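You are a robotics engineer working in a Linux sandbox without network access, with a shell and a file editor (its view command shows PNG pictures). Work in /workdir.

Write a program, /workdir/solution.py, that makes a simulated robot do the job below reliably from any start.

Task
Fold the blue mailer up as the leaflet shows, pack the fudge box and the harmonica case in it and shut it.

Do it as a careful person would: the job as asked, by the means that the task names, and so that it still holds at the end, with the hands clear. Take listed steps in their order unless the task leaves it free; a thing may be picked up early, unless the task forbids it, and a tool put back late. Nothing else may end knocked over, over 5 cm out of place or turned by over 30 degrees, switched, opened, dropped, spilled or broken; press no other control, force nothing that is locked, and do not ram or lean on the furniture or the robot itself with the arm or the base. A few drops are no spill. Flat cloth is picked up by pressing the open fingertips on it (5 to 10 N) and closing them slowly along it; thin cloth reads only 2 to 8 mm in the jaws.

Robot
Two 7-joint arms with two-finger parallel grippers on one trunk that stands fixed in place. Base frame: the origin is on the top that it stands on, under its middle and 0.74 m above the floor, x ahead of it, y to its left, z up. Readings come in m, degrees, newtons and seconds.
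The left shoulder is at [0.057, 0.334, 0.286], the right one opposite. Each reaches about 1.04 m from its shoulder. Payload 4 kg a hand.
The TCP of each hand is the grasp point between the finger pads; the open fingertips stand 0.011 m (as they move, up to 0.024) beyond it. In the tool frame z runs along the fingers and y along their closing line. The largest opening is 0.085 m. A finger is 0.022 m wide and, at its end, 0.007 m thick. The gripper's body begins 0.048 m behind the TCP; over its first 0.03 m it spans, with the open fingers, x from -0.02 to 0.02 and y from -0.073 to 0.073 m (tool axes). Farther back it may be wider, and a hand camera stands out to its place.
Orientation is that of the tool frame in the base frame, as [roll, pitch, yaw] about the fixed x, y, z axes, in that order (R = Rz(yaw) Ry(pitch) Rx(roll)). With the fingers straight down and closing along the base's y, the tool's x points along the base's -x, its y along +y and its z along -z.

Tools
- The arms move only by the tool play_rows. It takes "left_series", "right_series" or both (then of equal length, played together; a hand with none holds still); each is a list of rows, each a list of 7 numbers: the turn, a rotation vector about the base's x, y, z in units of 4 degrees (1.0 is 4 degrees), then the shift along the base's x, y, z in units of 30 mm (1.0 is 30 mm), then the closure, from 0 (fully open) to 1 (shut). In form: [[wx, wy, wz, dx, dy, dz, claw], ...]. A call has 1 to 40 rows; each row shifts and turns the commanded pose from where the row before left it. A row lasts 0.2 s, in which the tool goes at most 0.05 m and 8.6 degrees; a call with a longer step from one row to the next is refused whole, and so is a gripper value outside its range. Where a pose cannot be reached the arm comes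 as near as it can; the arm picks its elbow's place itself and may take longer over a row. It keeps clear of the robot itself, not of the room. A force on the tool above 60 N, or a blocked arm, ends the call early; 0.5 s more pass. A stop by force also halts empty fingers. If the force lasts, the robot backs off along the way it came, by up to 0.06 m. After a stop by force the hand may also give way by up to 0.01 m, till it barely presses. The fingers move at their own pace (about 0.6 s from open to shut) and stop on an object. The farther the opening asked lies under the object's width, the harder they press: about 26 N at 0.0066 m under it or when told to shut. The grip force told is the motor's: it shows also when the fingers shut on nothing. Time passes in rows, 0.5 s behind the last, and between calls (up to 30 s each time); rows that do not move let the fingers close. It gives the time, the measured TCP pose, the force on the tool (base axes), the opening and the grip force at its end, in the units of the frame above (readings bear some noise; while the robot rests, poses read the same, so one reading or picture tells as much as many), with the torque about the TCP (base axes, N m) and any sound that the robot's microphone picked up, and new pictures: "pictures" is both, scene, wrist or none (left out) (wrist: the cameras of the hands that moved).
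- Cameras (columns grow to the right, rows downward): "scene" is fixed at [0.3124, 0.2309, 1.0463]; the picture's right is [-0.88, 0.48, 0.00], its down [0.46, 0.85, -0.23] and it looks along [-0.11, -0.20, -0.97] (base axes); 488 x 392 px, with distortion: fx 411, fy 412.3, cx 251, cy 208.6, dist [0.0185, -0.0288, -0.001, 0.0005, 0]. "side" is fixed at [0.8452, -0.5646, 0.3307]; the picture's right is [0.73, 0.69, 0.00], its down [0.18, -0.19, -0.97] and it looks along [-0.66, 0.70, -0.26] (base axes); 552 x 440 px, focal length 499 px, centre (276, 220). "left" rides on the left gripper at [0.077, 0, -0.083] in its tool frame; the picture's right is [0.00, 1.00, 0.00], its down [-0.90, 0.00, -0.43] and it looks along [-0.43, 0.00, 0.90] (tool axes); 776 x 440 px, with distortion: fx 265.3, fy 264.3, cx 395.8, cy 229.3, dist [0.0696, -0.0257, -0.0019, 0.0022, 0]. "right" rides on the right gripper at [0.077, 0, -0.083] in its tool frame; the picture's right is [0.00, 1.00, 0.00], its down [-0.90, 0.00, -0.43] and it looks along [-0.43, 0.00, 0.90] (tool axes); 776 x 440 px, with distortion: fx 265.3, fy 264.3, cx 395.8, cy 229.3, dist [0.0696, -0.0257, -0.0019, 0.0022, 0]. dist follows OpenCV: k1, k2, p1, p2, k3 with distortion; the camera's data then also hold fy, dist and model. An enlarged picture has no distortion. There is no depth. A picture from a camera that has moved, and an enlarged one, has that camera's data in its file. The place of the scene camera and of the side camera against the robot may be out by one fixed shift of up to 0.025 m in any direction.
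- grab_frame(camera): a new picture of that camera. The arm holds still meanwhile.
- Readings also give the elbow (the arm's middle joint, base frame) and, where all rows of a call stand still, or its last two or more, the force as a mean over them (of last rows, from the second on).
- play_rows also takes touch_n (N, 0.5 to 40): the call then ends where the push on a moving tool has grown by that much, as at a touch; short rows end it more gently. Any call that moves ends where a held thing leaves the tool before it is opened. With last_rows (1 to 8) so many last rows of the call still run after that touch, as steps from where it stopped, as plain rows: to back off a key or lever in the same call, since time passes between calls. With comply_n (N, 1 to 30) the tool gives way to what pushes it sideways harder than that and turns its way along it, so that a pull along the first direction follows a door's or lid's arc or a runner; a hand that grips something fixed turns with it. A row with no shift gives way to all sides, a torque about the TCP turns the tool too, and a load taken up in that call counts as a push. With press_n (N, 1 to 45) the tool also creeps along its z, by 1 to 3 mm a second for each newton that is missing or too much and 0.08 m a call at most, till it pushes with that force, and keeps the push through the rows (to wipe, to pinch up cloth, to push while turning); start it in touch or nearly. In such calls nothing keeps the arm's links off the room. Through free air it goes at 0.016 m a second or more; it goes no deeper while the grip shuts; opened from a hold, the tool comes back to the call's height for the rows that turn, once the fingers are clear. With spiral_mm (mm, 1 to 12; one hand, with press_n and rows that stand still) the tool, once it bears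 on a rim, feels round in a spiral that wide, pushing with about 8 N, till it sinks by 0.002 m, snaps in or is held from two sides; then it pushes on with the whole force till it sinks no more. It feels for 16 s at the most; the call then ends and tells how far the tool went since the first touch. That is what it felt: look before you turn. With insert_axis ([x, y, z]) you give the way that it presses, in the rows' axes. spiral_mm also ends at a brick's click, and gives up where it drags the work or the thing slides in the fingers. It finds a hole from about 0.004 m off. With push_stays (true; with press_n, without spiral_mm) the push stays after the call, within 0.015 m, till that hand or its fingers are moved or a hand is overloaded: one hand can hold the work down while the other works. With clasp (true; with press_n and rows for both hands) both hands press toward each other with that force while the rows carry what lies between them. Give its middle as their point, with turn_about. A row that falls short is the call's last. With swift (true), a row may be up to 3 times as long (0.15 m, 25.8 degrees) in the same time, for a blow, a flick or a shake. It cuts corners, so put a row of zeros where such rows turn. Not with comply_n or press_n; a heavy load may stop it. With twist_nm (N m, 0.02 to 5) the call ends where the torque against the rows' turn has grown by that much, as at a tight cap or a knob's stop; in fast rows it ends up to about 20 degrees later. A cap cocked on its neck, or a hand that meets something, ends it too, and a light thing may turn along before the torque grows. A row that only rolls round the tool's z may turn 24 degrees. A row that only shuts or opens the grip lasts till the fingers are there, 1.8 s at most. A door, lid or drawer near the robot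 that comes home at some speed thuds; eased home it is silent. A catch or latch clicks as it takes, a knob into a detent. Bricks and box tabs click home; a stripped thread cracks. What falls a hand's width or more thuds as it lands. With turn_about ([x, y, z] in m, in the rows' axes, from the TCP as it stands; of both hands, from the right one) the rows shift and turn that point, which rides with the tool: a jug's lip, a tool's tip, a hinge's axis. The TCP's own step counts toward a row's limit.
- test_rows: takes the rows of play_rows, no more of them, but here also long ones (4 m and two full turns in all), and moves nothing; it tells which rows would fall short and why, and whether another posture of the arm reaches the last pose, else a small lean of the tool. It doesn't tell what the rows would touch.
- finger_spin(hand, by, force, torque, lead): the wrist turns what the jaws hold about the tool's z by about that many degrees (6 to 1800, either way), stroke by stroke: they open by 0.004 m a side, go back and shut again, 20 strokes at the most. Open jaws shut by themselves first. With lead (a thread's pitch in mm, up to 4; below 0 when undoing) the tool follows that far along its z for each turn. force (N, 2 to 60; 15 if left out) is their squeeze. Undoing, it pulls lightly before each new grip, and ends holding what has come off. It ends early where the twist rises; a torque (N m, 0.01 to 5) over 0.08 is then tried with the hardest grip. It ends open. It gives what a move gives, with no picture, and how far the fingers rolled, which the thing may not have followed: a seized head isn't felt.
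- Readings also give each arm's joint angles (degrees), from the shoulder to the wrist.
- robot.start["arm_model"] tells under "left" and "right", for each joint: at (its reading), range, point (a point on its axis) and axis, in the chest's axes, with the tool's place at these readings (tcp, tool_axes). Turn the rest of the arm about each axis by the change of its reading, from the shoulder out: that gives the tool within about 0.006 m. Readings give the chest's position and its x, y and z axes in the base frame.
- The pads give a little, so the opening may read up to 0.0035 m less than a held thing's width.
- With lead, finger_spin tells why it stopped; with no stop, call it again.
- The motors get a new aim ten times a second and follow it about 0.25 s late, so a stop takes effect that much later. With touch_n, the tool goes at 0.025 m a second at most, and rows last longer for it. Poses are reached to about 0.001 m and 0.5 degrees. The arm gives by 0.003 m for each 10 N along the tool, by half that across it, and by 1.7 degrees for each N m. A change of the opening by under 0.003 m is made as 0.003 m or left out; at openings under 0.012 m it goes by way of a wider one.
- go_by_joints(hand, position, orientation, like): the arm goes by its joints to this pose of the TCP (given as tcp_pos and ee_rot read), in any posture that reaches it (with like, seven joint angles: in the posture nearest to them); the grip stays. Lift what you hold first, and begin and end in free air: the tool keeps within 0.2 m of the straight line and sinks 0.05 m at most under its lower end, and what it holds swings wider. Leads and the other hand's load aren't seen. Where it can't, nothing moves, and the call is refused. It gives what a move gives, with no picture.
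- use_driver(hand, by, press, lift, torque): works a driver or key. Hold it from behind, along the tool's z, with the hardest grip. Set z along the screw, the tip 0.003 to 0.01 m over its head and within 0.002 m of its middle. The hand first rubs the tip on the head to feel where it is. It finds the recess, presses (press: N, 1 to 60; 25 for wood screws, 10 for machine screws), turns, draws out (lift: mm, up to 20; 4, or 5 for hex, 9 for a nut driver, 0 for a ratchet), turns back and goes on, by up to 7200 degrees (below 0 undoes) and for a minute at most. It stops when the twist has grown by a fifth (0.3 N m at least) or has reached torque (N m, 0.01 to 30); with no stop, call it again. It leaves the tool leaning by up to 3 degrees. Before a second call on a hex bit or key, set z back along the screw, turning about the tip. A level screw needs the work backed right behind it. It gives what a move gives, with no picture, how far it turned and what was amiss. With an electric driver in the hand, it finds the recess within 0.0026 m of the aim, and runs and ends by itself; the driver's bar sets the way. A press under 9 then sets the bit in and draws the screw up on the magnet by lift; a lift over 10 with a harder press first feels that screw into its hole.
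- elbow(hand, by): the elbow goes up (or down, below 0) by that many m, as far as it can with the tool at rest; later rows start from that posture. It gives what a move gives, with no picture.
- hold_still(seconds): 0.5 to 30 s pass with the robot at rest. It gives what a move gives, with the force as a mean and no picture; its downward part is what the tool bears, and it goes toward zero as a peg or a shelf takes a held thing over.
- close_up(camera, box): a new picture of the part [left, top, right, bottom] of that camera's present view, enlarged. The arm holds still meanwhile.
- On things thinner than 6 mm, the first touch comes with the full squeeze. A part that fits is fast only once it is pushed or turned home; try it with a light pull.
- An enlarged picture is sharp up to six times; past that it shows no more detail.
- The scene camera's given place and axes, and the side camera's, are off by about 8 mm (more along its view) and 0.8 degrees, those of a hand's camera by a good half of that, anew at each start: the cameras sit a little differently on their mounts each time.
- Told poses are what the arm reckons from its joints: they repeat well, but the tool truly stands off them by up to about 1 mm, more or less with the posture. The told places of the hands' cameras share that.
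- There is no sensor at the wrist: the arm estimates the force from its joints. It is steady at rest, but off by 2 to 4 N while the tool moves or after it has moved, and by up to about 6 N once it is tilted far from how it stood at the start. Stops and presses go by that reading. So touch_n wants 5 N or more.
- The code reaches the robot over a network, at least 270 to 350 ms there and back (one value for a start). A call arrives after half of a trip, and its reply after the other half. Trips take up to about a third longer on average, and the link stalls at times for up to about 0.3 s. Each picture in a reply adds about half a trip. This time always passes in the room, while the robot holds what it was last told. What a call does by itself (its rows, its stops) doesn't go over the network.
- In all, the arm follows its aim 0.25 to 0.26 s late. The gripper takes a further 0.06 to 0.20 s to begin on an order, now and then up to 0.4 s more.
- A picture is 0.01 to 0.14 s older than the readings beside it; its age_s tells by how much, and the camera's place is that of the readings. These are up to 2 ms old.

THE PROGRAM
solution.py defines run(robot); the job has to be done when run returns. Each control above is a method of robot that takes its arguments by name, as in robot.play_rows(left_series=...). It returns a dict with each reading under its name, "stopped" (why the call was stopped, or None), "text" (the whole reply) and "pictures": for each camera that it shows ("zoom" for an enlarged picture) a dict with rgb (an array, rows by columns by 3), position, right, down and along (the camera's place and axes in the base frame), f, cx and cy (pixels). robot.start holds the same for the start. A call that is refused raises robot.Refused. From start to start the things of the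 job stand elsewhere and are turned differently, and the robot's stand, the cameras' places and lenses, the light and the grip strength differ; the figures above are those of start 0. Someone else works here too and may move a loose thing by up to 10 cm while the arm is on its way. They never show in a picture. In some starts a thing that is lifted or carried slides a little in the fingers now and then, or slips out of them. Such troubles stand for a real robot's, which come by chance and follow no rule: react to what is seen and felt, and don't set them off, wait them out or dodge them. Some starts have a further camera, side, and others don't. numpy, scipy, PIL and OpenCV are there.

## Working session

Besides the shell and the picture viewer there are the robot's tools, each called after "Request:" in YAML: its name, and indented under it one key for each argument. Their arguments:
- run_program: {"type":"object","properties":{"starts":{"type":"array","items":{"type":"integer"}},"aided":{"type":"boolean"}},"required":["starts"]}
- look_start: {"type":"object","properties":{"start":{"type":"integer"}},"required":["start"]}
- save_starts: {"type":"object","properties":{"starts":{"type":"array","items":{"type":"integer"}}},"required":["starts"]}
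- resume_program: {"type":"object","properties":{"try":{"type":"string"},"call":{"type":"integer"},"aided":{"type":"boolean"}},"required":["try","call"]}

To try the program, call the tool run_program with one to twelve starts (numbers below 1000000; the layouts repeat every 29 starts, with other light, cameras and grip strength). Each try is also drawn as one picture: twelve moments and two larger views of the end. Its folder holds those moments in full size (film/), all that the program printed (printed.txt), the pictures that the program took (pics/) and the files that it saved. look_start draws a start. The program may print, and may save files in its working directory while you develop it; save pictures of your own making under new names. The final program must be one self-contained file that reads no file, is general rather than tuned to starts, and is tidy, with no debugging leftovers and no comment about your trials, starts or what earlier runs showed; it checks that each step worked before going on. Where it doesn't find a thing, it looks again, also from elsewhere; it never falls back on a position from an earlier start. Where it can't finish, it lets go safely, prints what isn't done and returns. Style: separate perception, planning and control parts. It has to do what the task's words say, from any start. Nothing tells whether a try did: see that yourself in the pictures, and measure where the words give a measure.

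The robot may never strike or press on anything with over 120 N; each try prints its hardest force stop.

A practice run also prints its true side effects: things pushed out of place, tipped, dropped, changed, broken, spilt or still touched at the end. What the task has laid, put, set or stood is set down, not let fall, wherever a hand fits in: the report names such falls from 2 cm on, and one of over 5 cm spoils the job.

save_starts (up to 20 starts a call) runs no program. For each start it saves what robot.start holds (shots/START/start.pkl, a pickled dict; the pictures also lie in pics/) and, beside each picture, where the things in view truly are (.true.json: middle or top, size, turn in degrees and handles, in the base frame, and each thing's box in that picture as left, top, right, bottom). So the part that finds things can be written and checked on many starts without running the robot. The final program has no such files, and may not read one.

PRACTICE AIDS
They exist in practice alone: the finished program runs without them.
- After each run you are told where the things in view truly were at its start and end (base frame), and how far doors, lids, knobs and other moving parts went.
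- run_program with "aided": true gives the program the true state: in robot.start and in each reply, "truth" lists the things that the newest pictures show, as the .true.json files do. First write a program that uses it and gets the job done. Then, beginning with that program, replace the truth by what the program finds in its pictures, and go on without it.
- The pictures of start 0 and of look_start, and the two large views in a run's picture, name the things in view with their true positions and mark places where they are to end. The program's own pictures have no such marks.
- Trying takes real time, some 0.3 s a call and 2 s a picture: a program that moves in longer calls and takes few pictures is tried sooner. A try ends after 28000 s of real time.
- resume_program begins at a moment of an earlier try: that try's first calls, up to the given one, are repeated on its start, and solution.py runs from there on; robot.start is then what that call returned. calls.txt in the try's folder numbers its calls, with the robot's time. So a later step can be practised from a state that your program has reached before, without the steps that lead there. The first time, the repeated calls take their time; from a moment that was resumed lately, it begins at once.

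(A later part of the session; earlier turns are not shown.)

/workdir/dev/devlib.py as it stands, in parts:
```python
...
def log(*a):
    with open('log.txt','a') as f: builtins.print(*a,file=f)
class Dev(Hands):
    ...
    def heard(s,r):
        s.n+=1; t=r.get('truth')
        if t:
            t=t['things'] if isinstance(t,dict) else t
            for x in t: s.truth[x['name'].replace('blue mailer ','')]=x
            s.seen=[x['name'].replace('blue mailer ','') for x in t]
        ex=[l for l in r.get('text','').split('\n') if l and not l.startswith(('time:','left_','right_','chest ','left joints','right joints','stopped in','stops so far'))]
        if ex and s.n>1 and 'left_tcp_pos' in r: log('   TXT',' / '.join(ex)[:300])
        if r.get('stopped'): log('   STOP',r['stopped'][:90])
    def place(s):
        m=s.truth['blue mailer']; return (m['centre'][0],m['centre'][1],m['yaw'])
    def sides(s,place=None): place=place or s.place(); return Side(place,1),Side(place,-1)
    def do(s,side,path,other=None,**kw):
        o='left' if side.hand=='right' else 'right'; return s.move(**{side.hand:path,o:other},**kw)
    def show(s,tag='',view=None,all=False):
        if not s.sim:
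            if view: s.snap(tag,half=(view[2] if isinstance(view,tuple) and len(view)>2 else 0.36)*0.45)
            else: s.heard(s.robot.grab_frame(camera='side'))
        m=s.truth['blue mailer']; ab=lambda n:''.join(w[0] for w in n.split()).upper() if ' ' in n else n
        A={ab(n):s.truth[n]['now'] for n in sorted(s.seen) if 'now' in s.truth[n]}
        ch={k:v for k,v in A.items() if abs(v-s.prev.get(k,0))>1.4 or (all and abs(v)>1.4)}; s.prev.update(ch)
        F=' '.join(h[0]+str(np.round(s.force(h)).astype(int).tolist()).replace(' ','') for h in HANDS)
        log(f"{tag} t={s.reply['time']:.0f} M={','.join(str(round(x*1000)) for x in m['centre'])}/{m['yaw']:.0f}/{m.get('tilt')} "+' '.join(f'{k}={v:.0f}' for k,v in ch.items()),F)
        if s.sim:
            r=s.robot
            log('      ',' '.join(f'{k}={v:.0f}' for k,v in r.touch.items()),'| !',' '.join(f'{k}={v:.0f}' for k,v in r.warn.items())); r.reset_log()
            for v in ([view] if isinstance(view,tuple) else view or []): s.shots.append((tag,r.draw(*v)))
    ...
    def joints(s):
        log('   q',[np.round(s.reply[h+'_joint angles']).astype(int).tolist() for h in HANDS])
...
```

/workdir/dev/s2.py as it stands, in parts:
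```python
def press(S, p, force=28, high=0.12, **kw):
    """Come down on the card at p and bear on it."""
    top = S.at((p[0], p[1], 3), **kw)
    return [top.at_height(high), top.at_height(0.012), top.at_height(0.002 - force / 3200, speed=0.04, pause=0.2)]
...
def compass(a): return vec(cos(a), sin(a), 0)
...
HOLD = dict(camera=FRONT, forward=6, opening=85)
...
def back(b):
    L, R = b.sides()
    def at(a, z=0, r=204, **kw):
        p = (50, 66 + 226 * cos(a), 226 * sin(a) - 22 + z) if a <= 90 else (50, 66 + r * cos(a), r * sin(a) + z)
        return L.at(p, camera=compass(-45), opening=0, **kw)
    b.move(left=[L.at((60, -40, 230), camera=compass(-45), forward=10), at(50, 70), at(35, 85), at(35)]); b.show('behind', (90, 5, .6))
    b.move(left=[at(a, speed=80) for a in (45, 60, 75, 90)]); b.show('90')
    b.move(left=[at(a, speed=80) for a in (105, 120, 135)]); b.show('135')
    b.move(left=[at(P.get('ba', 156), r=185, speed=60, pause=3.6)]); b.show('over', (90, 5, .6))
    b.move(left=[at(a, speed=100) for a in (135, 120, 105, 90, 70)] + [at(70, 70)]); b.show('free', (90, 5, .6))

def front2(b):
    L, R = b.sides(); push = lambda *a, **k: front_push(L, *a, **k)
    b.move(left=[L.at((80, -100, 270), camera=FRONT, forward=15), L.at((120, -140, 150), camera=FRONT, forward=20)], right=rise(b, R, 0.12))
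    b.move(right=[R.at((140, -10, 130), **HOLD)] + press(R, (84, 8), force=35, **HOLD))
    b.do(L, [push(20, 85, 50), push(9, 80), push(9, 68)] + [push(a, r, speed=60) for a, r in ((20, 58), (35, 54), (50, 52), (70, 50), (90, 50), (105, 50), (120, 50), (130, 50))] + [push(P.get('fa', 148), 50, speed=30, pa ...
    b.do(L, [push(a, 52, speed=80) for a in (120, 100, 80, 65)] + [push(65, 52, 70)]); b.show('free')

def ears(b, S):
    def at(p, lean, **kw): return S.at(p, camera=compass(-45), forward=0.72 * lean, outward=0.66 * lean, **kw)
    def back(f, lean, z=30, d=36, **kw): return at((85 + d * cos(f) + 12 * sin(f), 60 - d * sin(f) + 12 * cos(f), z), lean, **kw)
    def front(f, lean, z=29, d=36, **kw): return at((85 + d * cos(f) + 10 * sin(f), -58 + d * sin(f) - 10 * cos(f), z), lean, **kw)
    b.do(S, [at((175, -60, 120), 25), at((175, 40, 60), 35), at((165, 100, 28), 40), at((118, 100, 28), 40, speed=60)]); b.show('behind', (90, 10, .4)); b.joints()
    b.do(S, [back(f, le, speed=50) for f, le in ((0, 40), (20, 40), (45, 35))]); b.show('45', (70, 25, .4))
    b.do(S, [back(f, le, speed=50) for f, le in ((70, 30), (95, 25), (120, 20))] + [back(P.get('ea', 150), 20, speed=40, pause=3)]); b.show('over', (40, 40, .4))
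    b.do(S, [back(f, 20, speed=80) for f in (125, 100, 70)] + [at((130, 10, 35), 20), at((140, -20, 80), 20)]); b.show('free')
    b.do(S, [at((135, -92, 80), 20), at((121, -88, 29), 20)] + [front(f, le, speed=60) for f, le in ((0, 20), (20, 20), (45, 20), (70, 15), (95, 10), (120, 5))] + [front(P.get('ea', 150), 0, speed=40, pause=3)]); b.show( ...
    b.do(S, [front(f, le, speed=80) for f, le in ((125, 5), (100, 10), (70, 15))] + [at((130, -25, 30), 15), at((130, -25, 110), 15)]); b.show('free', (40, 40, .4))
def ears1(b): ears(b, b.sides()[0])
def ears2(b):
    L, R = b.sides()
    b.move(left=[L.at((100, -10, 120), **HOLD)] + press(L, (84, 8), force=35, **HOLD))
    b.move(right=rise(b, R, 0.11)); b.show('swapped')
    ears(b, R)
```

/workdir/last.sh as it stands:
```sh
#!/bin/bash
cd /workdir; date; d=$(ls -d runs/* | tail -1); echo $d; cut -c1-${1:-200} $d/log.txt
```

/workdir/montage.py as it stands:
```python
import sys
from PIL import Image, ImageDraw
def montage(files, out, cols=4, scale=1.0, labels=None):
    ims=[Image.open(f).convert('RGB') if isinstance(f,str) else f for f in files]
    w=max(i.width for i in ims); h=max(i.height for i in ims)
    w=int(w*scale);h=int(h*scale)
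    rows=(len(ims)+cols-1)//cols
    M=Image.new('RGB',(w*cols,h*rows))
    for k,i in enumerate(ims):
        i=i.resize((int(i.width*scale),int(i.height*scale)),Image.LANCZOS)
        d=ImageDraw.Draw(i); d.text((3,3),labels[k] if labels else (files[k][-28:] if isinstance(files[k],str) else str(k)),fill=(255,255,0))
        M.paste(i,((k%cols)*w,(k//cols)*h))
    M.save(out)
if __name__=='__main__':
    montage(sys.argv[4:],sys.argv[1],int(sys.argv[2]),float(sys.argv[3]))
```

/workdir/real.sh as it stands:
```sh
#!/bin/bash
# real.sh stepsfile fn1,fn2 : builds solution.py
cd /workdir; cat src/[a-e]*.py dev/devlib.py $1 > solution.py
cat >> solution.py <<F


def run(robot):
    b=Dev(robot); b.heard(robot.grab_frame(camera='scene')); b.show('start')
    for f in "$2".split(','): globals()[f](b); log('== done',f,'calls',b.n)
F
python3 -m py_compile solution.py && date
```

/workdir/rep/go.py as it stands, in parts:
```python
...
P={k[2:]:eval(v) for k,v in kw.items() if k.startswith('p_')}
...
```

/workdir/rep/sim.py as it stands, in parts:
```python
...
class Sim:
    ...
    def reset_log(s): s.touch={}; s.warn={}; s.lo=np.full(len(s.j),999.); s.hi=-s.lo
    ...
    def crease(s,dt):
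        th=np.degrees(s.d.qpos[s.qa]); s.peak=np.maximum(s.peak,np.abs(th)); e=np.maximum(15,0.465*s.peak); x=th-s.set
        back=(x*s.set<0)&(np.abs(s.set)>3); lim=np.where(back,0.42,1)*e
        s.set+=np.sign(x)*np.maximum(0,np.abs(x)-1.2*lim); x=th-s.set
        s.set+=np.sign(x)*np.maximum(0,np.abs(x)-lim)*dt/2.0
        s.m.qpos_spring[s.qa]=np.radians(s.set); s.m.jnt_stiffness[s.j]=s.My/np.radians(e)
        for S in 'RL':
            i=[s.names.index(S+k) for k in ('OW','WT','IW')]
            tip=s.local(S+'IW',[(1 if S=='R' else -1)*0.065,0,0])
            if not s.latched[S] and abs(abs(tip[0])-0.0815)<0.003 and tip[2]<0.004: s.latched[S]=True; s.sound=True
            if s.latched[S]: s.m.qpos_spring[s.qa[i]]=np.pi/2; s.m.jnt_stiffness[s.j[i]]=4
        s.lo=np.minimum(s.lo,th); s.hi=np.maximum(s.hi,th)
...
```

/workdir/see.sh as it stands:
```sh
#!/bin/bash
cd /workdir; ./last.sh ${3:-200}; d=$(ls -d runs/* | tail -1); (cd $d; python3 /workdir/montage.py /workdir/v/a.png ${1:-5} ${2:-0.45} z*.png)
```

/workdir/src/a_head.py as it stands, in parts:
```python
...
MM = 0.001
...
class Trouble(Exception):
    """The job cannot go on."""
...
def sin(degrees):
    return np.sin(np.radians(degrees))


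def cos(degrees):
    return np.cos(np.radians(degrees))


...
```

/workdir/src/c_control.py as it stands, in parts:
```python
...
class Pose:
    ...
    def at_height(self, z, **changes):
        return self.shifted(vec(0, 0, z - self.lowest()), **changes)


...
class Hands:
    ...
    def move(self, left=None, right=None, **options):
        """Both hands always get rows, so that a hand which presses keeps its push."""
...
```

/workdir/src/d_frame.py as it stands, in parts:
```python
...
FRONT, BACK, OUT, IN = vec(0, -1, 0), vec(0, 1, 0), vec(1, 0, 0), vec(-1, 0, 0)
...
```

View /workdir/v/a.png

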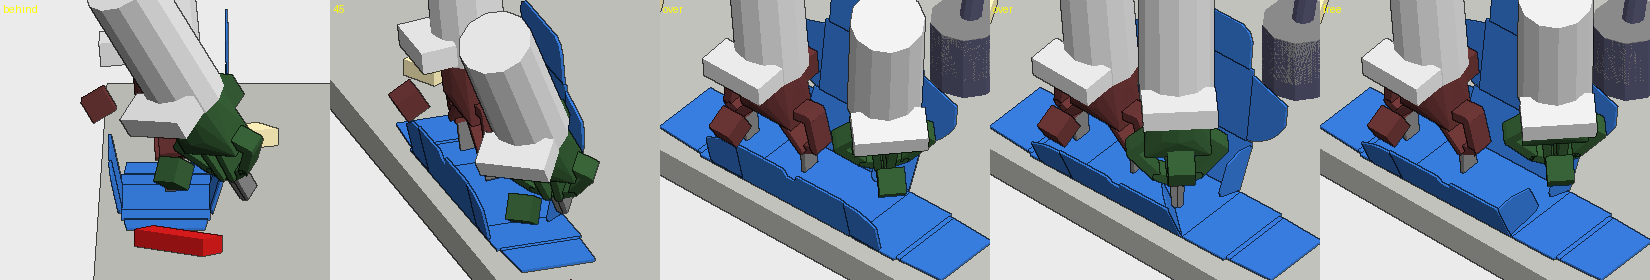

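```bash
cd /workdir && sed -i 's/lim=np.where(back,0.42,1)\*e/lim=np.where(back,0.5,1)*e/' rep/sim.py && python3 - <<'E'
s=open('dev/s2.py').read()
a=s.index("def ears(b, S):"); e=s.index("def ears1(b)")
new='''def ears(b, S):
    def back(f, lean, z, d=39, **kw):
        return S.at((85 + d * cos(f) + 11 * sin(f), 59 - d * sin(f) + 11 * cos(f), z), camera=compass(-45), forward=0.75 * lean, outward=0.6 * lean, **kw)
    def front(f, z, d=39, **kw):
        return S.at((85 + d * cos(f) + 11 * sin(f), -58 + d * sin(f) - 11 * cos(f), z), camera=compass(-120), forward=12 * cos(f), outward=8 * sin(f), **kw)
    at = lambda p, lean, **kw: S.at(p, camera=compass(-45), forward=0.75 * lean, outward=0.6 * lean, **kw)
    b.do(S, [at((165, -60, 120), 25), at((165, 40, 60), 38), at((158, 100, 28), 42), at((118, 100, 28), 42, speed=60)]); b.show('behind'); b.joints()
    b.do(S, [back(f, le, z, speed=60) for f, le, z in ((0, 42, 28), (20, 40, 28), (45, 35, 28), (70, 30, 28), (95, 25, 22), (120, 20, 14))] + [back(P.get('ea', 152), 15, 12, speed=40, pause=3)]); b.show('over', (40, 40, .4))
    b.do(S, [back(f, 20, z, speed=80) for f, z in ((125, 14), (100, 22), (70, 28))] + [at((130, 10, 35), 20), S.at((140, -20, 80), camera=compass(-90), forward=15)]); b.show('free')
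    b.do(S, [front(-30, 80), front(-30, 29)] + [front(f, z, speed=60) for f, z in ((0, 29), (20, 29), (45, 29), (70, 29), (95, 27), (120, 17), (135, 13))] + [front(P.get('ea', 152), 12, speed=40, pause=3)]); b.show('over', (40, 40, .4))
    b.do(S, [front(f, z, speed=80) for f, z in ((135, 13), (120, 17), (95, 27), (60, 30), (60, 110))]); b.show('free', (40, 40, .4))

def wall(b, S):
    def at(X, z, opening=55, finger=OUT, forward=10, outward=0, **kw):
        return S.at((X, -3, z), camera=FRONT, forward=forward, outward=outward, opening=opening, finger=finger, **kw)
    def edge(a, r, dz=0, **kw): return at(158 + r * cos(a), r * sin(a) + dz, forward=12, outward=5, **kw)
    def arc(e, r, **kw): return at(88 + r * cos(e), r * sin(e), **kw)
    low = lambda r, z, **kw: edge(0, r, **kw).at_height(z * MM)
    b.do(S, [at(200, 120), edge(0, 75, 60), low(75, 8), low(75, -2.5, speed=30), low(58, -2.5, speed=20)]); b.show('edge'); b.joints()
    b.do(S, [edge(a, 58, dz, speed=40) for a, dz in ((5, 0), (15, 0), (30, 0), (50, 0))]); b.show('50', (0, 10, .45))
    b.do(S, [at(182, 48, speed=40), at(172, 52, speed=40)]); b.show('75', (0, 10, .45))
    b.do(S, [arc(e, r, speed=50) for e, r in ((40, 99), (55, 99), (70, 100))]); b.show('70', (0, 10, .45))
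    b.do(S, [arc(85, 100, speed=50, opening=40), at(70, 96, opening=20, speed=50), at(48, 78, opening=0, speed=50, forward=5)]); b.show('top', (0, 10, .45))
    b.do(S, [at(44, 72, opening=0, finger=IN, speed=50, forward=0), at(44, 72, opening=56, finger=IN, speed=10, forward=0, pause=0.6)]); b.show('open', (0, 10, .45))
    b.do(S, [at(44, 55, opening=52, finger=IN, speed=40, forward=0), at(50, 35, opening=42, finger=IN, speed=40, forward=0), at(60, 22, opening=31, finger=IN, speed=40, forward=0)]); b.show('down', (0, 10, .45))
    b.do(S, [at(85, 20, opening=0, finger=None, speed=15, forward=0, pause=1.0)]); b.show('shut', (0, 10, .45))
    b.do(S, [at(85, 20, opening=30, finger=None, forward=0, pause=0.6), at(85, 110, opening=30, finger=None, forward=0, speed=80)]); b.show('free', (30, 30, .45))
def wall1(b): wall(b, b.sides()[0])
def wall2(b): wall(b, b.sides()[1])
'''
s=s[:a]+new+s[e:]
s=s.replace("press(R, (84, 8), force=35, **HOLD)","press(R, (84, 24), force=35, **HOLD)")
s=s.replace("""    b.move(left=[at(a, speed=80) for a in (105, 120, 135)]); b.show('135')
    b.move(left=[at(P.get('ba', 156), r=185, speed=60, pause=3.6)]); b.show('over', (90, 5, .6))
    b.move(left=[at(a, speed=100) for a in (135, 120, 105, 90, 70)] + [at(70, 70)])""","""    way = ((105, 204), (120, 200), (134, 190), (138, 140))
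    b.move(left=[at(a, r=r, speed=80) for a, r in way]); b.show('135')
    b.move(left=[at(P.get('ba', 148), r=95, speed=60, pause=3.6)]); b.show('over', (90, 5, .6))
    b.move(left=[at(a, r=r, speed=100) for a, r in way[::-1]] + [at(90), at(70), at(70, 70)])""")
open('dev/s2.py','w').write(s)
E
python3 rep/go.py dev/s2.py fn=swing,back,front2 load=k1 save=k3 cols=4 | tail -13; python3 rep/go.py dev/s2.py fn=ears1 load=k3 save=k4 cols=5;  python3 rep/go.py dev/s2.py fn=wall1 load=k4 save=k5 cols=4
```

```text
90 t=69 M=269,10,2/90/0 BW=84 lid=8 tuck=2 l[-1,0,0] r[0,0,37]
       r:pad+>LIW=22 r:pad->LIW=22 l:pad+>tuck=1 | ! 
135 t=73 M=269,10,2/90/0 BW=132 lid=12 l[0,0,2] r[0,0,40]
       l:pad+>tuck=2 r:pad+>LIW=24 r:pad->LIW=22 l:pad+>lid=3 | ! 
over t=78 M=270,10,2/90/0 BW=137 LBE=-2 lid=35 RBE=-2 l[2,0,7] r[0,0,34]
       l:pad+>lid=10 r:pad+>LIW=24 r:pad->LIW=21 | ! 
free t=83 M=270,10,2/90/0 BW=77 FW=29 lid=20 l[0,0,0] r[0,0,32]
       l:pad+>lid=6 r:pad+>LIW=22 r:pad->LIW=23 l:pad+>tuck=1 | ! 
over t=99 M=266,8,2/90/0 BW=13 FW=140 LFE=-3 lid=109 RFE=-3 RWT=1 tuck=-6 l[4,1,16] r[-2,-7,32]
       r:pad+>LIW=21 r:pad->LIW=11 r:plug>lid=13 r:plug>tuck=19 r:cam>FW=5 r:pad+>LOW=42 r:palm>tuck=4 r:pad->base=2 l:pad->FW=38 l:pad+>FW=34 | ! hand-hand=19
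free t=101 M=266,8,2/90/0 FW=81 LFE=-1 RFE=-1 l[0,0,0] r[-2,-8,32]
       r:pad->base=0 l:pad+>FW=8 l:pad->FW=7 r:plug>lid=11 r:plug>tuck=16 r:pad+>LOW=39 | ! hand-hand=19
wall 18s
behind t=105 M=266,7,2/90/0 RLW=-5 l[0,11,0] r[-1,-9,31]
       r:plug>lid=17 r:plug>tuck=16 r:pad+>LOW=37 l:link+>RLW=6 l:link->RLW=10 | ! 
   q [[-13, 49, -36, 139, -18, 21, -52], [34, 41, -21, 127, 27, 20, -77]]
over t=112 M=265,7,1/90/0 BW=8 LBE=-1 RBE=-1 RLW=-0 tuck=-9 l[4,2,-1] r[-4,-8,30]
       r:plug>lid=9 r:plug>tuck=16 l:link+>RLW=6 l:link->RLW=10 r:pad+>LOW=41 r:palm>tuck=2 l:pad->RLW=4 l:plug>tuck=7 r:pad->base=3 | ! 
free t=116 M=265,7,2/90/0 BW=10 lid=108 tuck=-7 l[0,0,0] r[-2,-9,32]
       r:pad->base=2 r:plug>lid=10 l:plug>tuck=4 r:plug>tuck=16 r:pad+>LOW=39 | ! 
over t=124 M=265,7,2/90/0 FW=77 RFE=155 tuck=-3 l[-2,1,2] r[-1,-9,31]
       r:plug>lid=11 r:plug>tuck=16 r:pad+>LOW=37 r:pad->base=3 l:pad+>RFE=18 l:pad->RFE=3 | ! hand-hand=0
free t=127 M=265,7,2/90/0 FW=74 RFE=90 l[0,0,0] r[-2,-8,32]
       l:pad->RFE=3 r:plug>lid=9 r:plug>tuck=17 r:pad+>LOW=41 l:pad+>RFE=2 r:pad->base=3 | ! 
wall 8s
edge t=131 M=265,7,2/90/0  l[0,12,5] r[-3,-6,43]
       r:plug>lid=13 r:plug>tuck=16 r:pad+>LOW=41 r:pad->base=2 l:pad->table=19 l:pad->RIW=9 | ! 
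   q [[1, 38, -27, 134, 19, 21, -42], [34, 41, -21, 127, 27, 20, -77]]
50 t=133 M=265,7,2/90/0 RIW=29 RWT=17 l[-1,13,9] r[-2,-9,32]
       l:pad->table=5 r:plug>lid=10 r:plug>tuck=16 l:pad->RIW=15 r:pad+>LOW=43 r:pad->base=1 | ! 
75 t=135 M=265,7,2/90/0 RIW=57 RWT=19 l[-1,2,2] r[-1,-10,30]
       r:plug>lid=10 r:plug>tuck=14 l:pad->RIW=15 r:pad+>LOW=30 | ! 
70 t=137 M=265,7,2/90/0 RIW=54 ROW=40 l[-2,2,1] r[-1,-10,31]
       r:plug>lid=10 r:plug>tuck=15 l:pad->RIW=3 r:pad+>LOW=29 | ! 
top t=139 M=265,6,2/90/0 RIW=59 ROW=73 RWT=38 l[-2,2,8] r[-1,-9,32]
       r:plug>lid=9 r:plug>tuck=17 l:pad->RIW=37 r:pad+>LOW=36 l:pad+>RIW=25 | ! 
open t=144 M=266,6,2/90/0 FW=78 RFE=72 RIW=75 ROW=22 RWT=44 l[-1,0,2] r[-1,-10,31]
       r:plug>lid=8 r:plug>tuck=17 l:pad+>RIW=25 l:pad->RIW=30 r:pad+>LOW=41 r:pad->base=1 | ! 
down t=146 M=266,6,2/90/0 BW=-0 FW=88 lid=113 RFE=82 RIW=110 ROW=11 RWT=49 tuck=10 l[-14,-1,32] r[-2,-8,34]
       r:plug>lid=8 r:plug>tuck=16 l:pad->RIW=4 r:pad+>LOW=43 r:pad->base=3 l:plug>tuck=12 l:pad->RFE=19 | ! 
shut t=149 M=267,7,2/89/0 BW=3 FW=85 RFE=88 RIW=118 ROW=23 tuck=7 l[-8,0,9] r[0,-8,29]
       r:pad->base=3 l:pad->RFE=22 l:plug>tuck=12 r:plug>tuck=14 l:pad->RIW=4 r:pad+>LOW=40 l:pad+>RFE=4 | ! 
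free t=152 M=267,7,2/89/0 BW=4 FW=81 lid=111 RFE=84 RIW=68 ROW=30 RWT=29 l[0,0,0] r[0,-7,32]
       r:pad->base=2 l:pad+>RFE=4 l:pad->RFE=13 l:plug>tuck=5 r:plug>tuck=13 l:pad->RIW=3 r:pad+>LOW=31 | ! 
wall 7s
```

View /workdir/v/a.png

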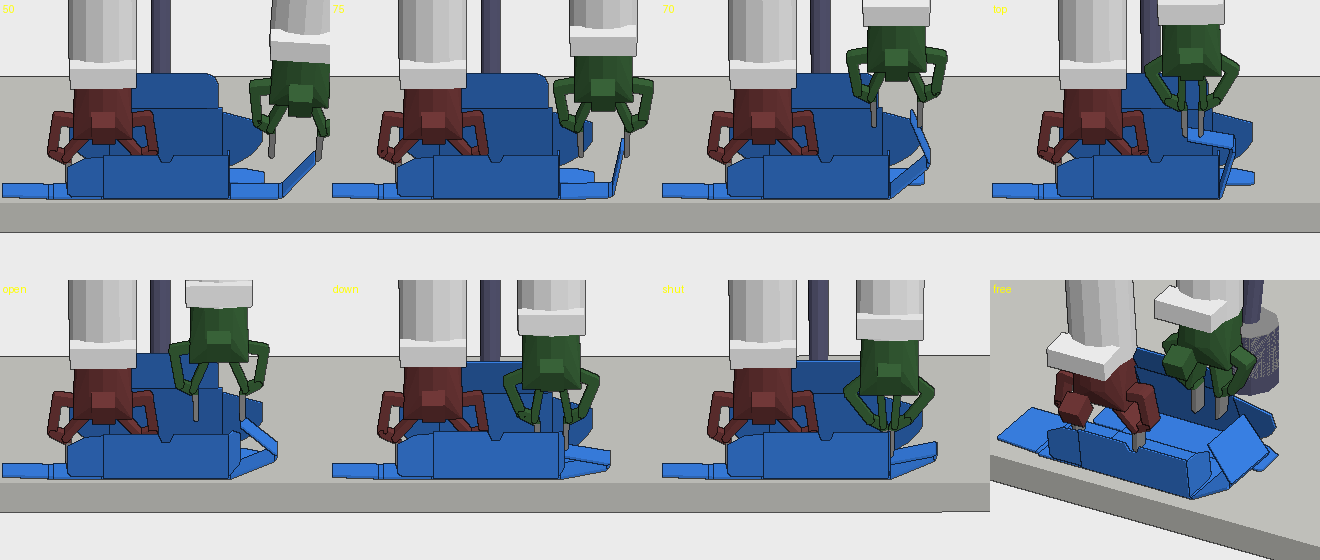

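```bash
cd /workdir && python3 - <<'E'
s=open('dev/s2.py').read()
a=s.index("def wall(b, S):"); e=s.index("def wall1(b)")
new='''def wall(b, S):
    def at(X, z, opening=55, finger=OUT, forward=10, outward=0, **kw):
        return S.at((X, -3, z), camera=FRONT, forward=forward, outward=outward, opening=opening, finger=finger, **kw)
    def edge(a, r, dz=0, **kw): return at(158 + r * cos(a), r * sin(a) + dz, forward=12, outward=5, **kw)
    def arc(e, r, **kw): return at(88 + r * cos(e), r * sin(e), **kw)
    low = lambda r, z, **kw: edge(0, r, **kw).at_height(z * MM)
    b.do(S, [at(200, 120), edge(0, 75, 60), low(75, 8), low(75, -2.5, speed=30), low(58, -2.5, speed=20)])
    b.do(S, [edge(a, 58, dz, speed=40) for a, dz in ((5, 0), (15, 0), (30, 0), (50, 0))]); b.show('50')
    b.do(S, [at(182, 48, speed=40), at(172, 52, speed=40)] + [arc(e, r, speed=60) for e, r in ((40, 99), (55, 99), (70, 100), (85, 100))]); b.show('85', (0, 10, .45))
    b.do(S, [arc(70, 100, speed=80), at(150, 105, speed=80), at(165, 125), at(165, 150)]); b.show('free', (0, 10, .45))
    inner = lambda X, z, opening=55, **kw: at(X, z, opening, finger=IN, **{'speed': 60, **kw})
    b.do(S, [inner(205, 135, speed=200), inner(205, 75, speed=200), inner(160, 75), inner(130, 92), inner(105, 96), inner(90, 85)]); b.show('swept', (0, 10, .45))
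    b.do(S, [inner(88, 65, forward=5), inner(88, 42, forward=0)]); b.show('caught', (0, 10, .45))
    b.do(S, [inner(88, 42, 46, forward=0), inner(68, 50, 46, forward=0), inner(45, 53, 46, forward=0)]); b.show('up', (0, 10, .45))
    b.do(S, [inner(48, 38, 43, forward=0, speed=40), inner(60, 23, 31, forward=0, speed=40)]); b.show('down', (0, 10, .45))
    b.do(S, [at(85, 20, opening=0, finger=None, speed=15, forward=0, pause=1.0)]); b.show('shut', (0, 10, .45))
    b.do(S, [at(85, 20, opening=30, finger=None, forward=0, pause=0.6), at(85, 110, opening=30, finger=None, forward=0, speed=80)]); b.show('free', (30, 30, .45))
'''
s=s[:a]+new+s[e:]
s=s.replace("at(P.get('ba', 148), r=95","at(P.get('ba', 141), r=95")
s=s.replace("b.move(right=[R.at((140, -10, 130), **HOLD)] + press(R, (84, 24), force=35, **HOLD))","b.move(right=[R.at((140, -10, 130), **HOLD), R.at((84, 0, 100), **HOLD), R.at((84, 0, 30), **HOLD)] + press(R, (84, 24), force=35, high=0.02, **HOLD))")
open('dev/s2.py','w').write(s)
E
python3 rep/go.py dev/s2.py fn=swing,back,front2 load=k1 save=k3 cols=4 | tail -11; python3 rep/go.py dev/s2.py fn=ears1 load=k3 save=k4 cols=5;  python3 rep/go.py dev/s2.py fn=wall1 load=k4 save=k5 cols=4
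```

```text
135 t=73 M=269,10,2/90/0 BW=132 lid=12 l[0,0,2] r[0,0,40]
       l:pad+>tuck=2 r:pad+>LIW=24 r:pad->LIW=22 l:pad+>lid=3 | ! 
over t=78 M=270,10,2/89/0 BW=137 LBE=-2 lid=14 RBE=-2 tuck=0 l[0,0,6] r[0,0,29]
       l:pad+>lid=7 r:pad+>LIW=23 r:pad->LIW=23 | ! 
free t=83 M=274,10,2/88/0 BW=74 lid=1 l[0,0,0] r[-1,0,32]
       l:pad+>lid=5 r:pad+>LIW=26 r:pad->LIW=22 l:pad+>tuck=2 | ! 
over t=99 M=270,9,2/90/0 FW=140 LFE=-3 LIW=2 LWT=2 RFE=-4 RWT=1 l[3,1,18] r[-2,0,31]
       r:pad+>LIW=15 r:pad->LIW=17 r:pad->base=18 r:pad+>LOW=17 l:pad+>FW=13 l:pad->FW=8 | ! hand-hand=19
free t=101 M=271,9,2/89/0 BW=72 FW=82 RFE=-2 l[0,0,0] r[-2,0,32]
       r:pad->base=18 l:pad+>FW=12 l:pad->FW=5 r:pad+>LOW=16 | ! hand-hand=18
wall 16s
behind t=105 M=271,9,2/89/0  l[0,0,0] r[-1,1,21]
       r:pad->base=18 r:pad+>LOW=16 | ! 
   q [[-14, 49, -36, 138, -17, 22, -52], [34, 41, -21, 127, 26, 20, -77]]
over t=112 M=271,9,2/90/0 BW=74 lid=-1 RBE=157 l[2,1,2] r[-1,0,31]
       r:pad->base=18 r:pad+>LOW=16 l:pad+>RBE=4 r:plug>LLW=2 l:pad->RBE=3 | ! 
free t=116 M=271,9,2/89/0 BW=71 RBE=91 l[0,0,0] r[0,0,29]
       r:pad->base=18 l:pad->RBE=2 r:pad+>LOW=16 l:pad+>RBE=1 | ! 
over t=124 M=271,9,2/90/0 FW=70 RFE=154 l[-3,2,-1] r[0,0,23]
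       r:pad->base=18 r:pad+>LOW=16 l:pad+>RFE=12 l:pad->RFE=3 | ! hand-hand=0
free t=127 M=271,9,2/90/0 RFE=89 l[0,0,0] r[0,0,29]
       r:pad->base=18 l:pad->RFE=3 r:pad+>LOW=16 l:pad+>RFE=2 | ! 
wall 4s
50 t=133 M=271,8,2/90/0 RIW=30 RWT=16 l[0,13,9] r[0,-2,31]
       r:pad->base=18 r:pad+>LOW=14 l:pad->table=19 l:pad->RIW=16 | ! 
85 t=137 M=271,9,2/90/0 RIW=56 ROW=53 RWT=20 l[2,2,2] r[0,-1,29]
       r:pad->base=18 l:pad->RIW=16 r:pad+>LOW=16 | ! 
free t=139 M=271,9,2/90/0 RIW=31 ROW=23 RWT=5 l[0,0,0] r[0,-1,29]
       r:pad->base=18 l:pad->RIW=3 r:pad+>LOW=15 | ! 
swept t=143 M=271,9,2/90/0 RIW=60 ROW=66 RWT=25 l[2,2,4] r[0,-1,29]
       r:pad->base=18 r:pad+>LOW=16 l:pad+>RIW=5 | ! 
   STOP force
caught t=145 M=271,9,1/90/0 RBE=97 RFE=95 RIW=62 ROW=64 RWT=52 l[1,3,51] r[0,-1,28]
       r:pad->base=31 l:pad+>RIW=65 r:pad+>LOW=19 | ! FORCE STOP=0
   STOP force
up t=145 M=271,9,1/90/0 RBE=94 RFE=92 RIW=59 ROW=62 RWT=55 l[-2,5,69] r[0,-1,25]
       r:pad->base=13 l:pad+>RIW=79 r:pad+>LOW=16 | ! FORCE STOP=0
   STOP force
down t=146 M=271,9,1/90/0  l[-1,3,82] r[0,0,24]
       r:pad->base=11 l:pad+>RIW=85 r:pad+>LOW=14 | ! FORCE STOP=0
   STOP force
shut t=147 M=271,9,1/90/0 RBE=76 RFE=74 ROW=53 l[-1,6,92] r[0,-1,25]
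       r:pad->base=11 l:pad+>RIW=94 r:pad+>LOW=14 | ! FORCE STOP=0
   STOP force
free t=148 M=271,9,1/90/0 FW=72 RBE=70 RFE=71 RIW=51 ROW=48 RWT=64 l[-1,7,109] r[0,0,27]
       r:pad->base=13 l:pad+>RIW=109 r:pad+>LOW=15 | ! FORCE STOP=0
wall 4s
```

View /workdir/v/a.png

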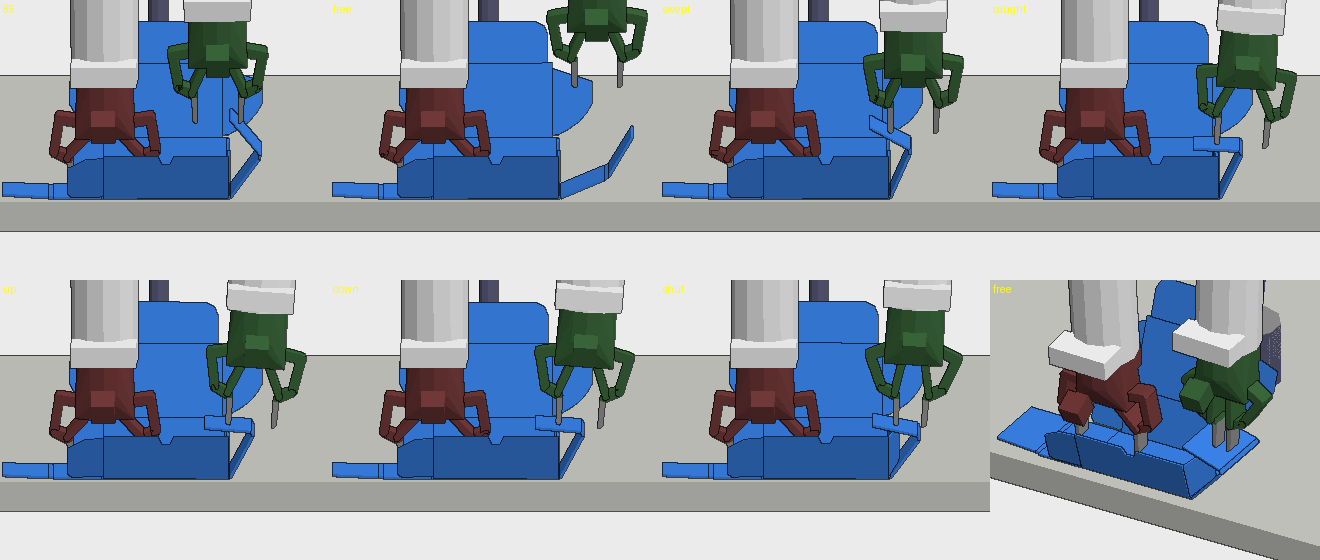

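```bash
cd /workdir && python3 - <<'E'
s=open('dev/s2.py').read()
a=s.index("    inner = lambda X, z, opening=55"); e=s.index("    b.do(S, [at(85, 20, opening=0")
new='''    inner = lambda X, z, opening=65, forward=0, **kw: at(X, z, opening, finger=IN, forward=forward, **{'speed': 60, **kw})
    b.do(S, [inner(200, 135, 30, 12, speed=200), inner(200, 75, 30, 12, speed=200), inner(160, 75, 30, 10), inner(130, 92, 40, 8), inner(105, 97, 50, 5), inner(80, 92), inner(60, 80)]); b.show('swept', (0, 10, .45))
    b.do(S, [inner(50, 70), inner(48, 56)]); b.show('caught', (0, 10, .45))
    b.do(S, [inner(48, 52, 42, speed=5)]); b.show('up', (0, 10, .45))
    b.do(S, [inner(50, 38, 40, speed=40), inner(60, 23, 30, speed=40)]); b.show('down', (0, 10, .45))
'''
s=s[:a]+new+s[e:]
open('dev/s2.py','w').write(s)
s=open('dev/devlib.py').read()
s=s.replace("        if r.get('stopped'): log('   STOP',r['stopped'][:90])","        if r.get('stopped'):\n            log('   STOP',r['stopped'][:90])\n            if 'force' in r['stopped'] and not P.get('go_on'): s.reply=r; P['go_on']=1; s.show('stopped',(30,30,.45),all=True); raise Trouble('force stop')")
s=s.replace("' '.join(f'{k}={v:.0f}' for k,v in r.warn.items())); r.reset_log()","' '.join(f'{k}={v:.0f}' for k,v in r.warn.items()),'|',' '.join(f'{n}:{a:.0f}..{c:.0f}' for n,a,c in zip(r.names,r.lo,r.hi) if n in P.get('span',()) and c-a>4)); r.reset_log()")
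open('dev/devlib.py','w').write(s)
s=open('real.sh').read()
s=s.replace("""    for f in "$2".split(','): globals()[f](b); log('== done',f,'calls',b.n)""","""    try:
        for f in "$2".split(','): globals()[f](b); log('== done',f,'calls',b.n)
    except Trouble as e: log('TROUBLE',e)""")
open('real.sh','w').write(s)
E
python3 rep/go.py dev/s2.py fn=wall1 load=k4 save=k5 cols=4
```

```text
50 t=133 M=271,8,2/90/0 RIW=30 RWT=16 l[0,13,9] r[0,-2,31]
       r:pad->base=18 r:pad+>LOW=14 l:pad->table=19 l:pad->RIW=16 | !  | 
85 t=137 M=271,9,2/90/0 RIW=56 ROW=53 RWT=20 l[2,2,2] r[0,-1,29]
       r:pad->base=18 l:pad->RIW=16 r:pad+>LOW=16 | !  | 
free t=139 M=271,9,2/90/0 RIW=31 ROW=23 RWT=5 l[0,0,0] r[0,-1,29]
       r:pad->base=18 l:pad->RIW=3 r:pad+>LOW=15 | !  | 
swept t=143 M=271,9,2/90/0 RIW=58 ROW=88 RWT=22 l[-2,0,5] r[0,-1,31]
       r:pad->base=18 r:pad+>LOW=16 l:pad+>RIW=5 | !  | 
caught t=145 M=271,9,2/90/0 RBE=98 RFE=98 RIW=60 ROW=93 RWT=53 l[-2,0,5] r[0,-1,31]
       r:pad->base=17 l:pad+>RIW=5 r:pad+>LOW=14 | !  | 
up t=148 M=271,9,2/90/0 RBE=91 RFE=90 ROW=89 RWT=60 l[-2,0,4] r[0,-1,31]
       r:pad->base=17 l:pad+>RIW=4 r:pad+>LOW=15 l:pad->ROW=1 | !  | 
down t=149 M=271,9,2/90/0 RBE=89 RIW=85 RWT=70 l[0,0,5] r[0,-1,31]
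       r:pad->base=17 l:pad->ROW=13 l:pad+>RIW=4 r:pad+>LOW=15 l:heel->ROW=1 | !  | 
   TXT sound: click
shut t=152 M=270,9,2/90/0 BW=69 RIW=93 RWT=88 l[-1,1,8] r[0,0,30]
       r:pad->base=17 l:heel->ROW=13 l:pad->ROW=19 l:pad+>RIW=13 r:pad+>LOW=16 l:heel+>RIW=14 | !  | 
free t=155 M=270,9,2/90/0 RIW=90 RWT=86 l[0,0,0] r[0,0,29]
       r:pad->base=18 l:heel->ROW=13 l:pad->ROW=13 l:heel+>RIW=13 l:pad+>RIW=12 r:pad+>LOW=16 | !  | 
wall 5s
```

View /workdir/v/a.png

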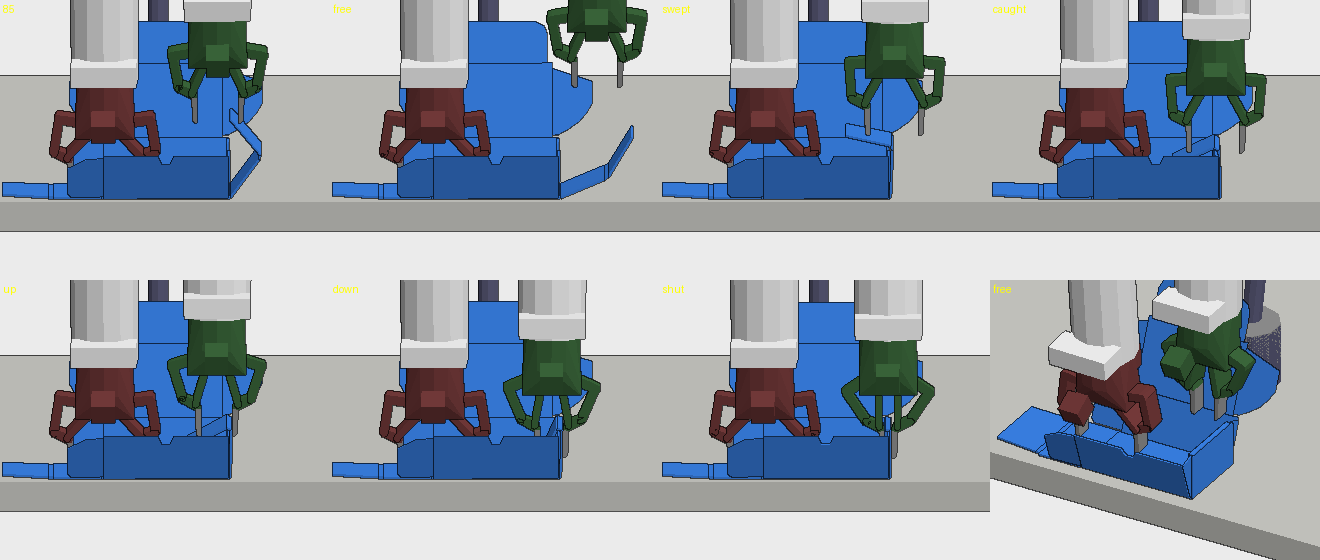

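```bash
cd /workdir && ./real.sh dev/s2.py park,front,swing,back,front2,ears1,wall1
```

```text
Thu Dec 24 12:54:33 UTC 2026
```

Request:
run_program:
  starts: [12]
  aided: true

```text
start 12: the program ran to its end; ended at 134 s after 51 calls; force stops 1, the hardest at 62 N; side effects: gift box is still touched; gift box left side is still touched; gift box right front ear is still touched; picture: runs/032_start12/film.png
truly, at the start (base frame, m): blue mailer middle [0.217, -0.021, 0.002], turned 88.0 degrees; fudge box middle [0.185, -0.355, 0.011], turned 39.0 degrees; blue mailer inside top [0.213, -0.021, 0.003], turned 88.0 degrees; harmonica case middle [0.286, 0.326, 0.011], turned 147.0 degrees; blue mailer left front ear middle [0.299, -0.132, 0.002], turned to -0.0 degrees (shut 90.0, open 0.0); blue mailer right front ear middle [0.305, 0.085, 0.002], turned to -0.0 degrees (shut 90.0, open 0.0); blue mailer left inner wall middle [0.212, -0.213, 0.002], turned to 0.0 degrees (shut 90.0, open 0.0); blue mailer left wall top middle [0.213, -0.178, 0.002], turned to 0.0 degrees (shut 90.0, open 0.0); blue mailer right inner wall middle [0.223, 0.171, 0.002], turned to 0.0 degrees (shut 90.0, open 0.0); blue mailer right wall top middle [0.222, 0.136, 0.002], turned to 0.0 degrees (shut 90.0, open 0.0); blue mailer right outer wall middle [0.221, 0.1, 0.002], turned to -0.0 degrees (shut 90.0, open 0.0); blue mailer front wall middle [0.303, -0.024, 0.002], turned to 0.0 degrees (shut 90.0, open 0.0); blue mailer left outer wall middle [0.214, -0.142, 0.002], turned to -0.0 degrees (shut 90.0, open 0.0); blue mailer right back ear middle [0.135, 0.09, 0.002], turned to 0.0 degrees (shut 90.0, open 0.0); blue mailer left back ear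 middle [0.129, -0.127, 0.002], turned to 0.0 degrees (shut 90.0, open 0.0)
truly, at the end (base frame, m): blue mailer middle [0.251, -0.01, 0.002], turned 101.0 degrees; fudge box middle [0.185, -0.355, 0.011], turned 39.0 degrees; blue mailer inside top [0.247, -0.011, 0.003], turned 101.0 degrees; harmonica case middle [0.286, 0.326, 0.011], turned 147.0 degrees; blue mailer right front ear middle [0.276, 0.105, 0.032], turned to 8.2 degrees (shut 90.0, open 0.0); blue mailer left outer wall middle [0.273, -0.129, 0.002], turned to -0.0 degrees (shut 90.0, open 0.0); blue mailer left back ear middle [0.208, -0.129, 0.031], turned to -1.3 degrees (shut 90.0, open 0.0); blue mailer left front ear middle [0.321, -0.108, 0.033], turned to -5.1 degrees (shut 90.0, open 0.0); blue mailer right outer wall middle [0.229, 0.109, 0.002], turned to 0.1 degrees (shut 90.0, open 0.0); blue mailer back wall middle [0.189, -0.022, 0.033], turned to 73.9 degrees (shut 90.0, open 0.0); blue mailer left wall top middle [0.279, -0.165, 0.002], turned to 0.9 degrees (shut 90.0, open 0.0); blue mailer front wall middle [0.299, -0.001, 0.033], turned to 97.9 degrees (shut 90.0, open 0.0); blue mailer right wall top middle [0.222, 0.144, 0.002], turned to 0.6 degrees (shut 90.0, open 0.0); blue mailer right back ear middle [0.196, 0.066, 0.038], turned to 88.4 degrees (shut 90.0, open 0.0); blue mailer left inner wall middle [0.286, -0.199, 0.002], turned to 0.5 degrees (shut 90.0, open 0.0); blue mailer right inner wall middle [0.216, 0.178, 0.002], turned to 0.5 degrees (shut 90.0, open 0.0)
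truly, parts that move: blue mailer left front ear turns from 90 (shut) to 0 (open) degrees: -0 at the start, -18 to -0 on the way, -5.1 at the end; blue mailer right front ear turns from 90 (shut) to 0 (open) degrees: -0 at the start, -18 to 8.2 on the way, 8.2 at the end; blue mailer left inner wall turns from 90 (shut) to 0 (open) degrees: 0 at the start, 0 to 0.6 on the way, 0.5 at the end; blue mailer left wall top turns from 90 (shut) to 0 (open) degrees: 0 at the start, -0.6 to 0.9 on the way, 0.9 at the end; blue mailer right inner wall turns from 90 (shut) to 0 (open) degrees: 0 at the start, 0 to 0.5 on the way, 0.5 at the end; blue mailer right wall top turns from 90 (shut) to 0 (open) degrees: 0 at the start, 0 to 0.6 on the way, 0.6 at the end; blue mailer right outer wall turns from 90 (shut) to 0 (open) degrees: -0 at the start, -0 to 0.8 on the way, 0.1 at the end; blue mailer front wall turns from 90 (shut) to 0 (open) degrees: 0 at the start, -6.1 to 143.1 on the way, 97.9 at the end
```

```bash
cd /workdir && ./see.sh 5 0.5
```

```text
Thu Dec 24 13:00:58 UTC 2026
runs/032_start12
start t=0 M=217,-21,2/88/0  l[0,0,0] r[0,0,0]
   q [[21, 8, -12, 120, 2, 52, -34], [-5, 12, -43, 119, 10, 53, -44]]
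== done park calls 4
45 t=19 M=217,-21,2/89/0 FW=43 l[10,1,2] r[0,-4,32]
free t=30 M=216,-20,2/89/0 FW=65 l[2,0,0] r[-1,-3,31]
== done front calls 12
pinch t=36 M=216,-20,2/89/0 FW=81 l[1,0,1] r[-1,-3,32]
swing t=49 M=210,10,55/91/97 BW=97 FW=-6 lid=2 l[2,0,5] r[-1,-3,29]
down t=60 M=272,9,2/90/0 BW=42 FW=79 l[0,0,6] r[0,2,0]
let go t=68 M=272,9,2/90/0 FW=28 l[3,-1,1] r[-3,3,35]
== done swing calls 26
behind t=73 M=272,9,2/90/0 lid=-1 l[-1,0,0] r[-3,3,35]
90 t=77 M=272,9,2/90/0 BW=88 lid=5 l[-1,-2,-1] r[-3,3,35]
135 t=82 M=272,9,2/90/0 BW=135 lid=8 l[0,-1,1] r[-3,3,35]
over t=87 M=273,9,2/90/0 BW=140 LBE=-7 RBE=-7 l[1,-1,4] r[-3,3,35]
free t=92 M=273,9,2/90/0 BW=79 LBE=-1 lid=1 RBE=-1 l[0,0,-2] r[-3,3,35]
== done back calls 36
over t=109 M=273,9,2/90/0 FW=143 LFE=-18 RFE=-18 l[6,0,9] r[-3,-2,29]
free t=112 M=273,9,2/90/0 FW=82 LFE=-5 RFE=-5 l[2,-1,0] r[-3,-2,28]
== done front2 calls 43
behind t=116 M=273,9,2/90/0 RBE=0 l[2,2,1] r[-3,-2,28]
   q [[-4, 45, -23, 138, -38, 28, -30], [30, 40, -26, 126, 32, 23, -81]]
over t=124 M=273,9,2/90/0 BW=76 RBE=155 l[2,1,0] r[-2,-1,28]
free t=128 M=273,9,2/90/0 BW=74 RBE=88 l[1,-1,-1] r[-2,-1,29]
   STOP stopped in row 21 (left hand): the force on the tool passed its limit at 62 N (the reading
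stopped t=133 M=251,-10,2/101/0 BW=74 FW=98 LFE=-5 RBE=88 RFE=8 l[2,0,2] r[0,3,2]
TROUBLE force stop
```

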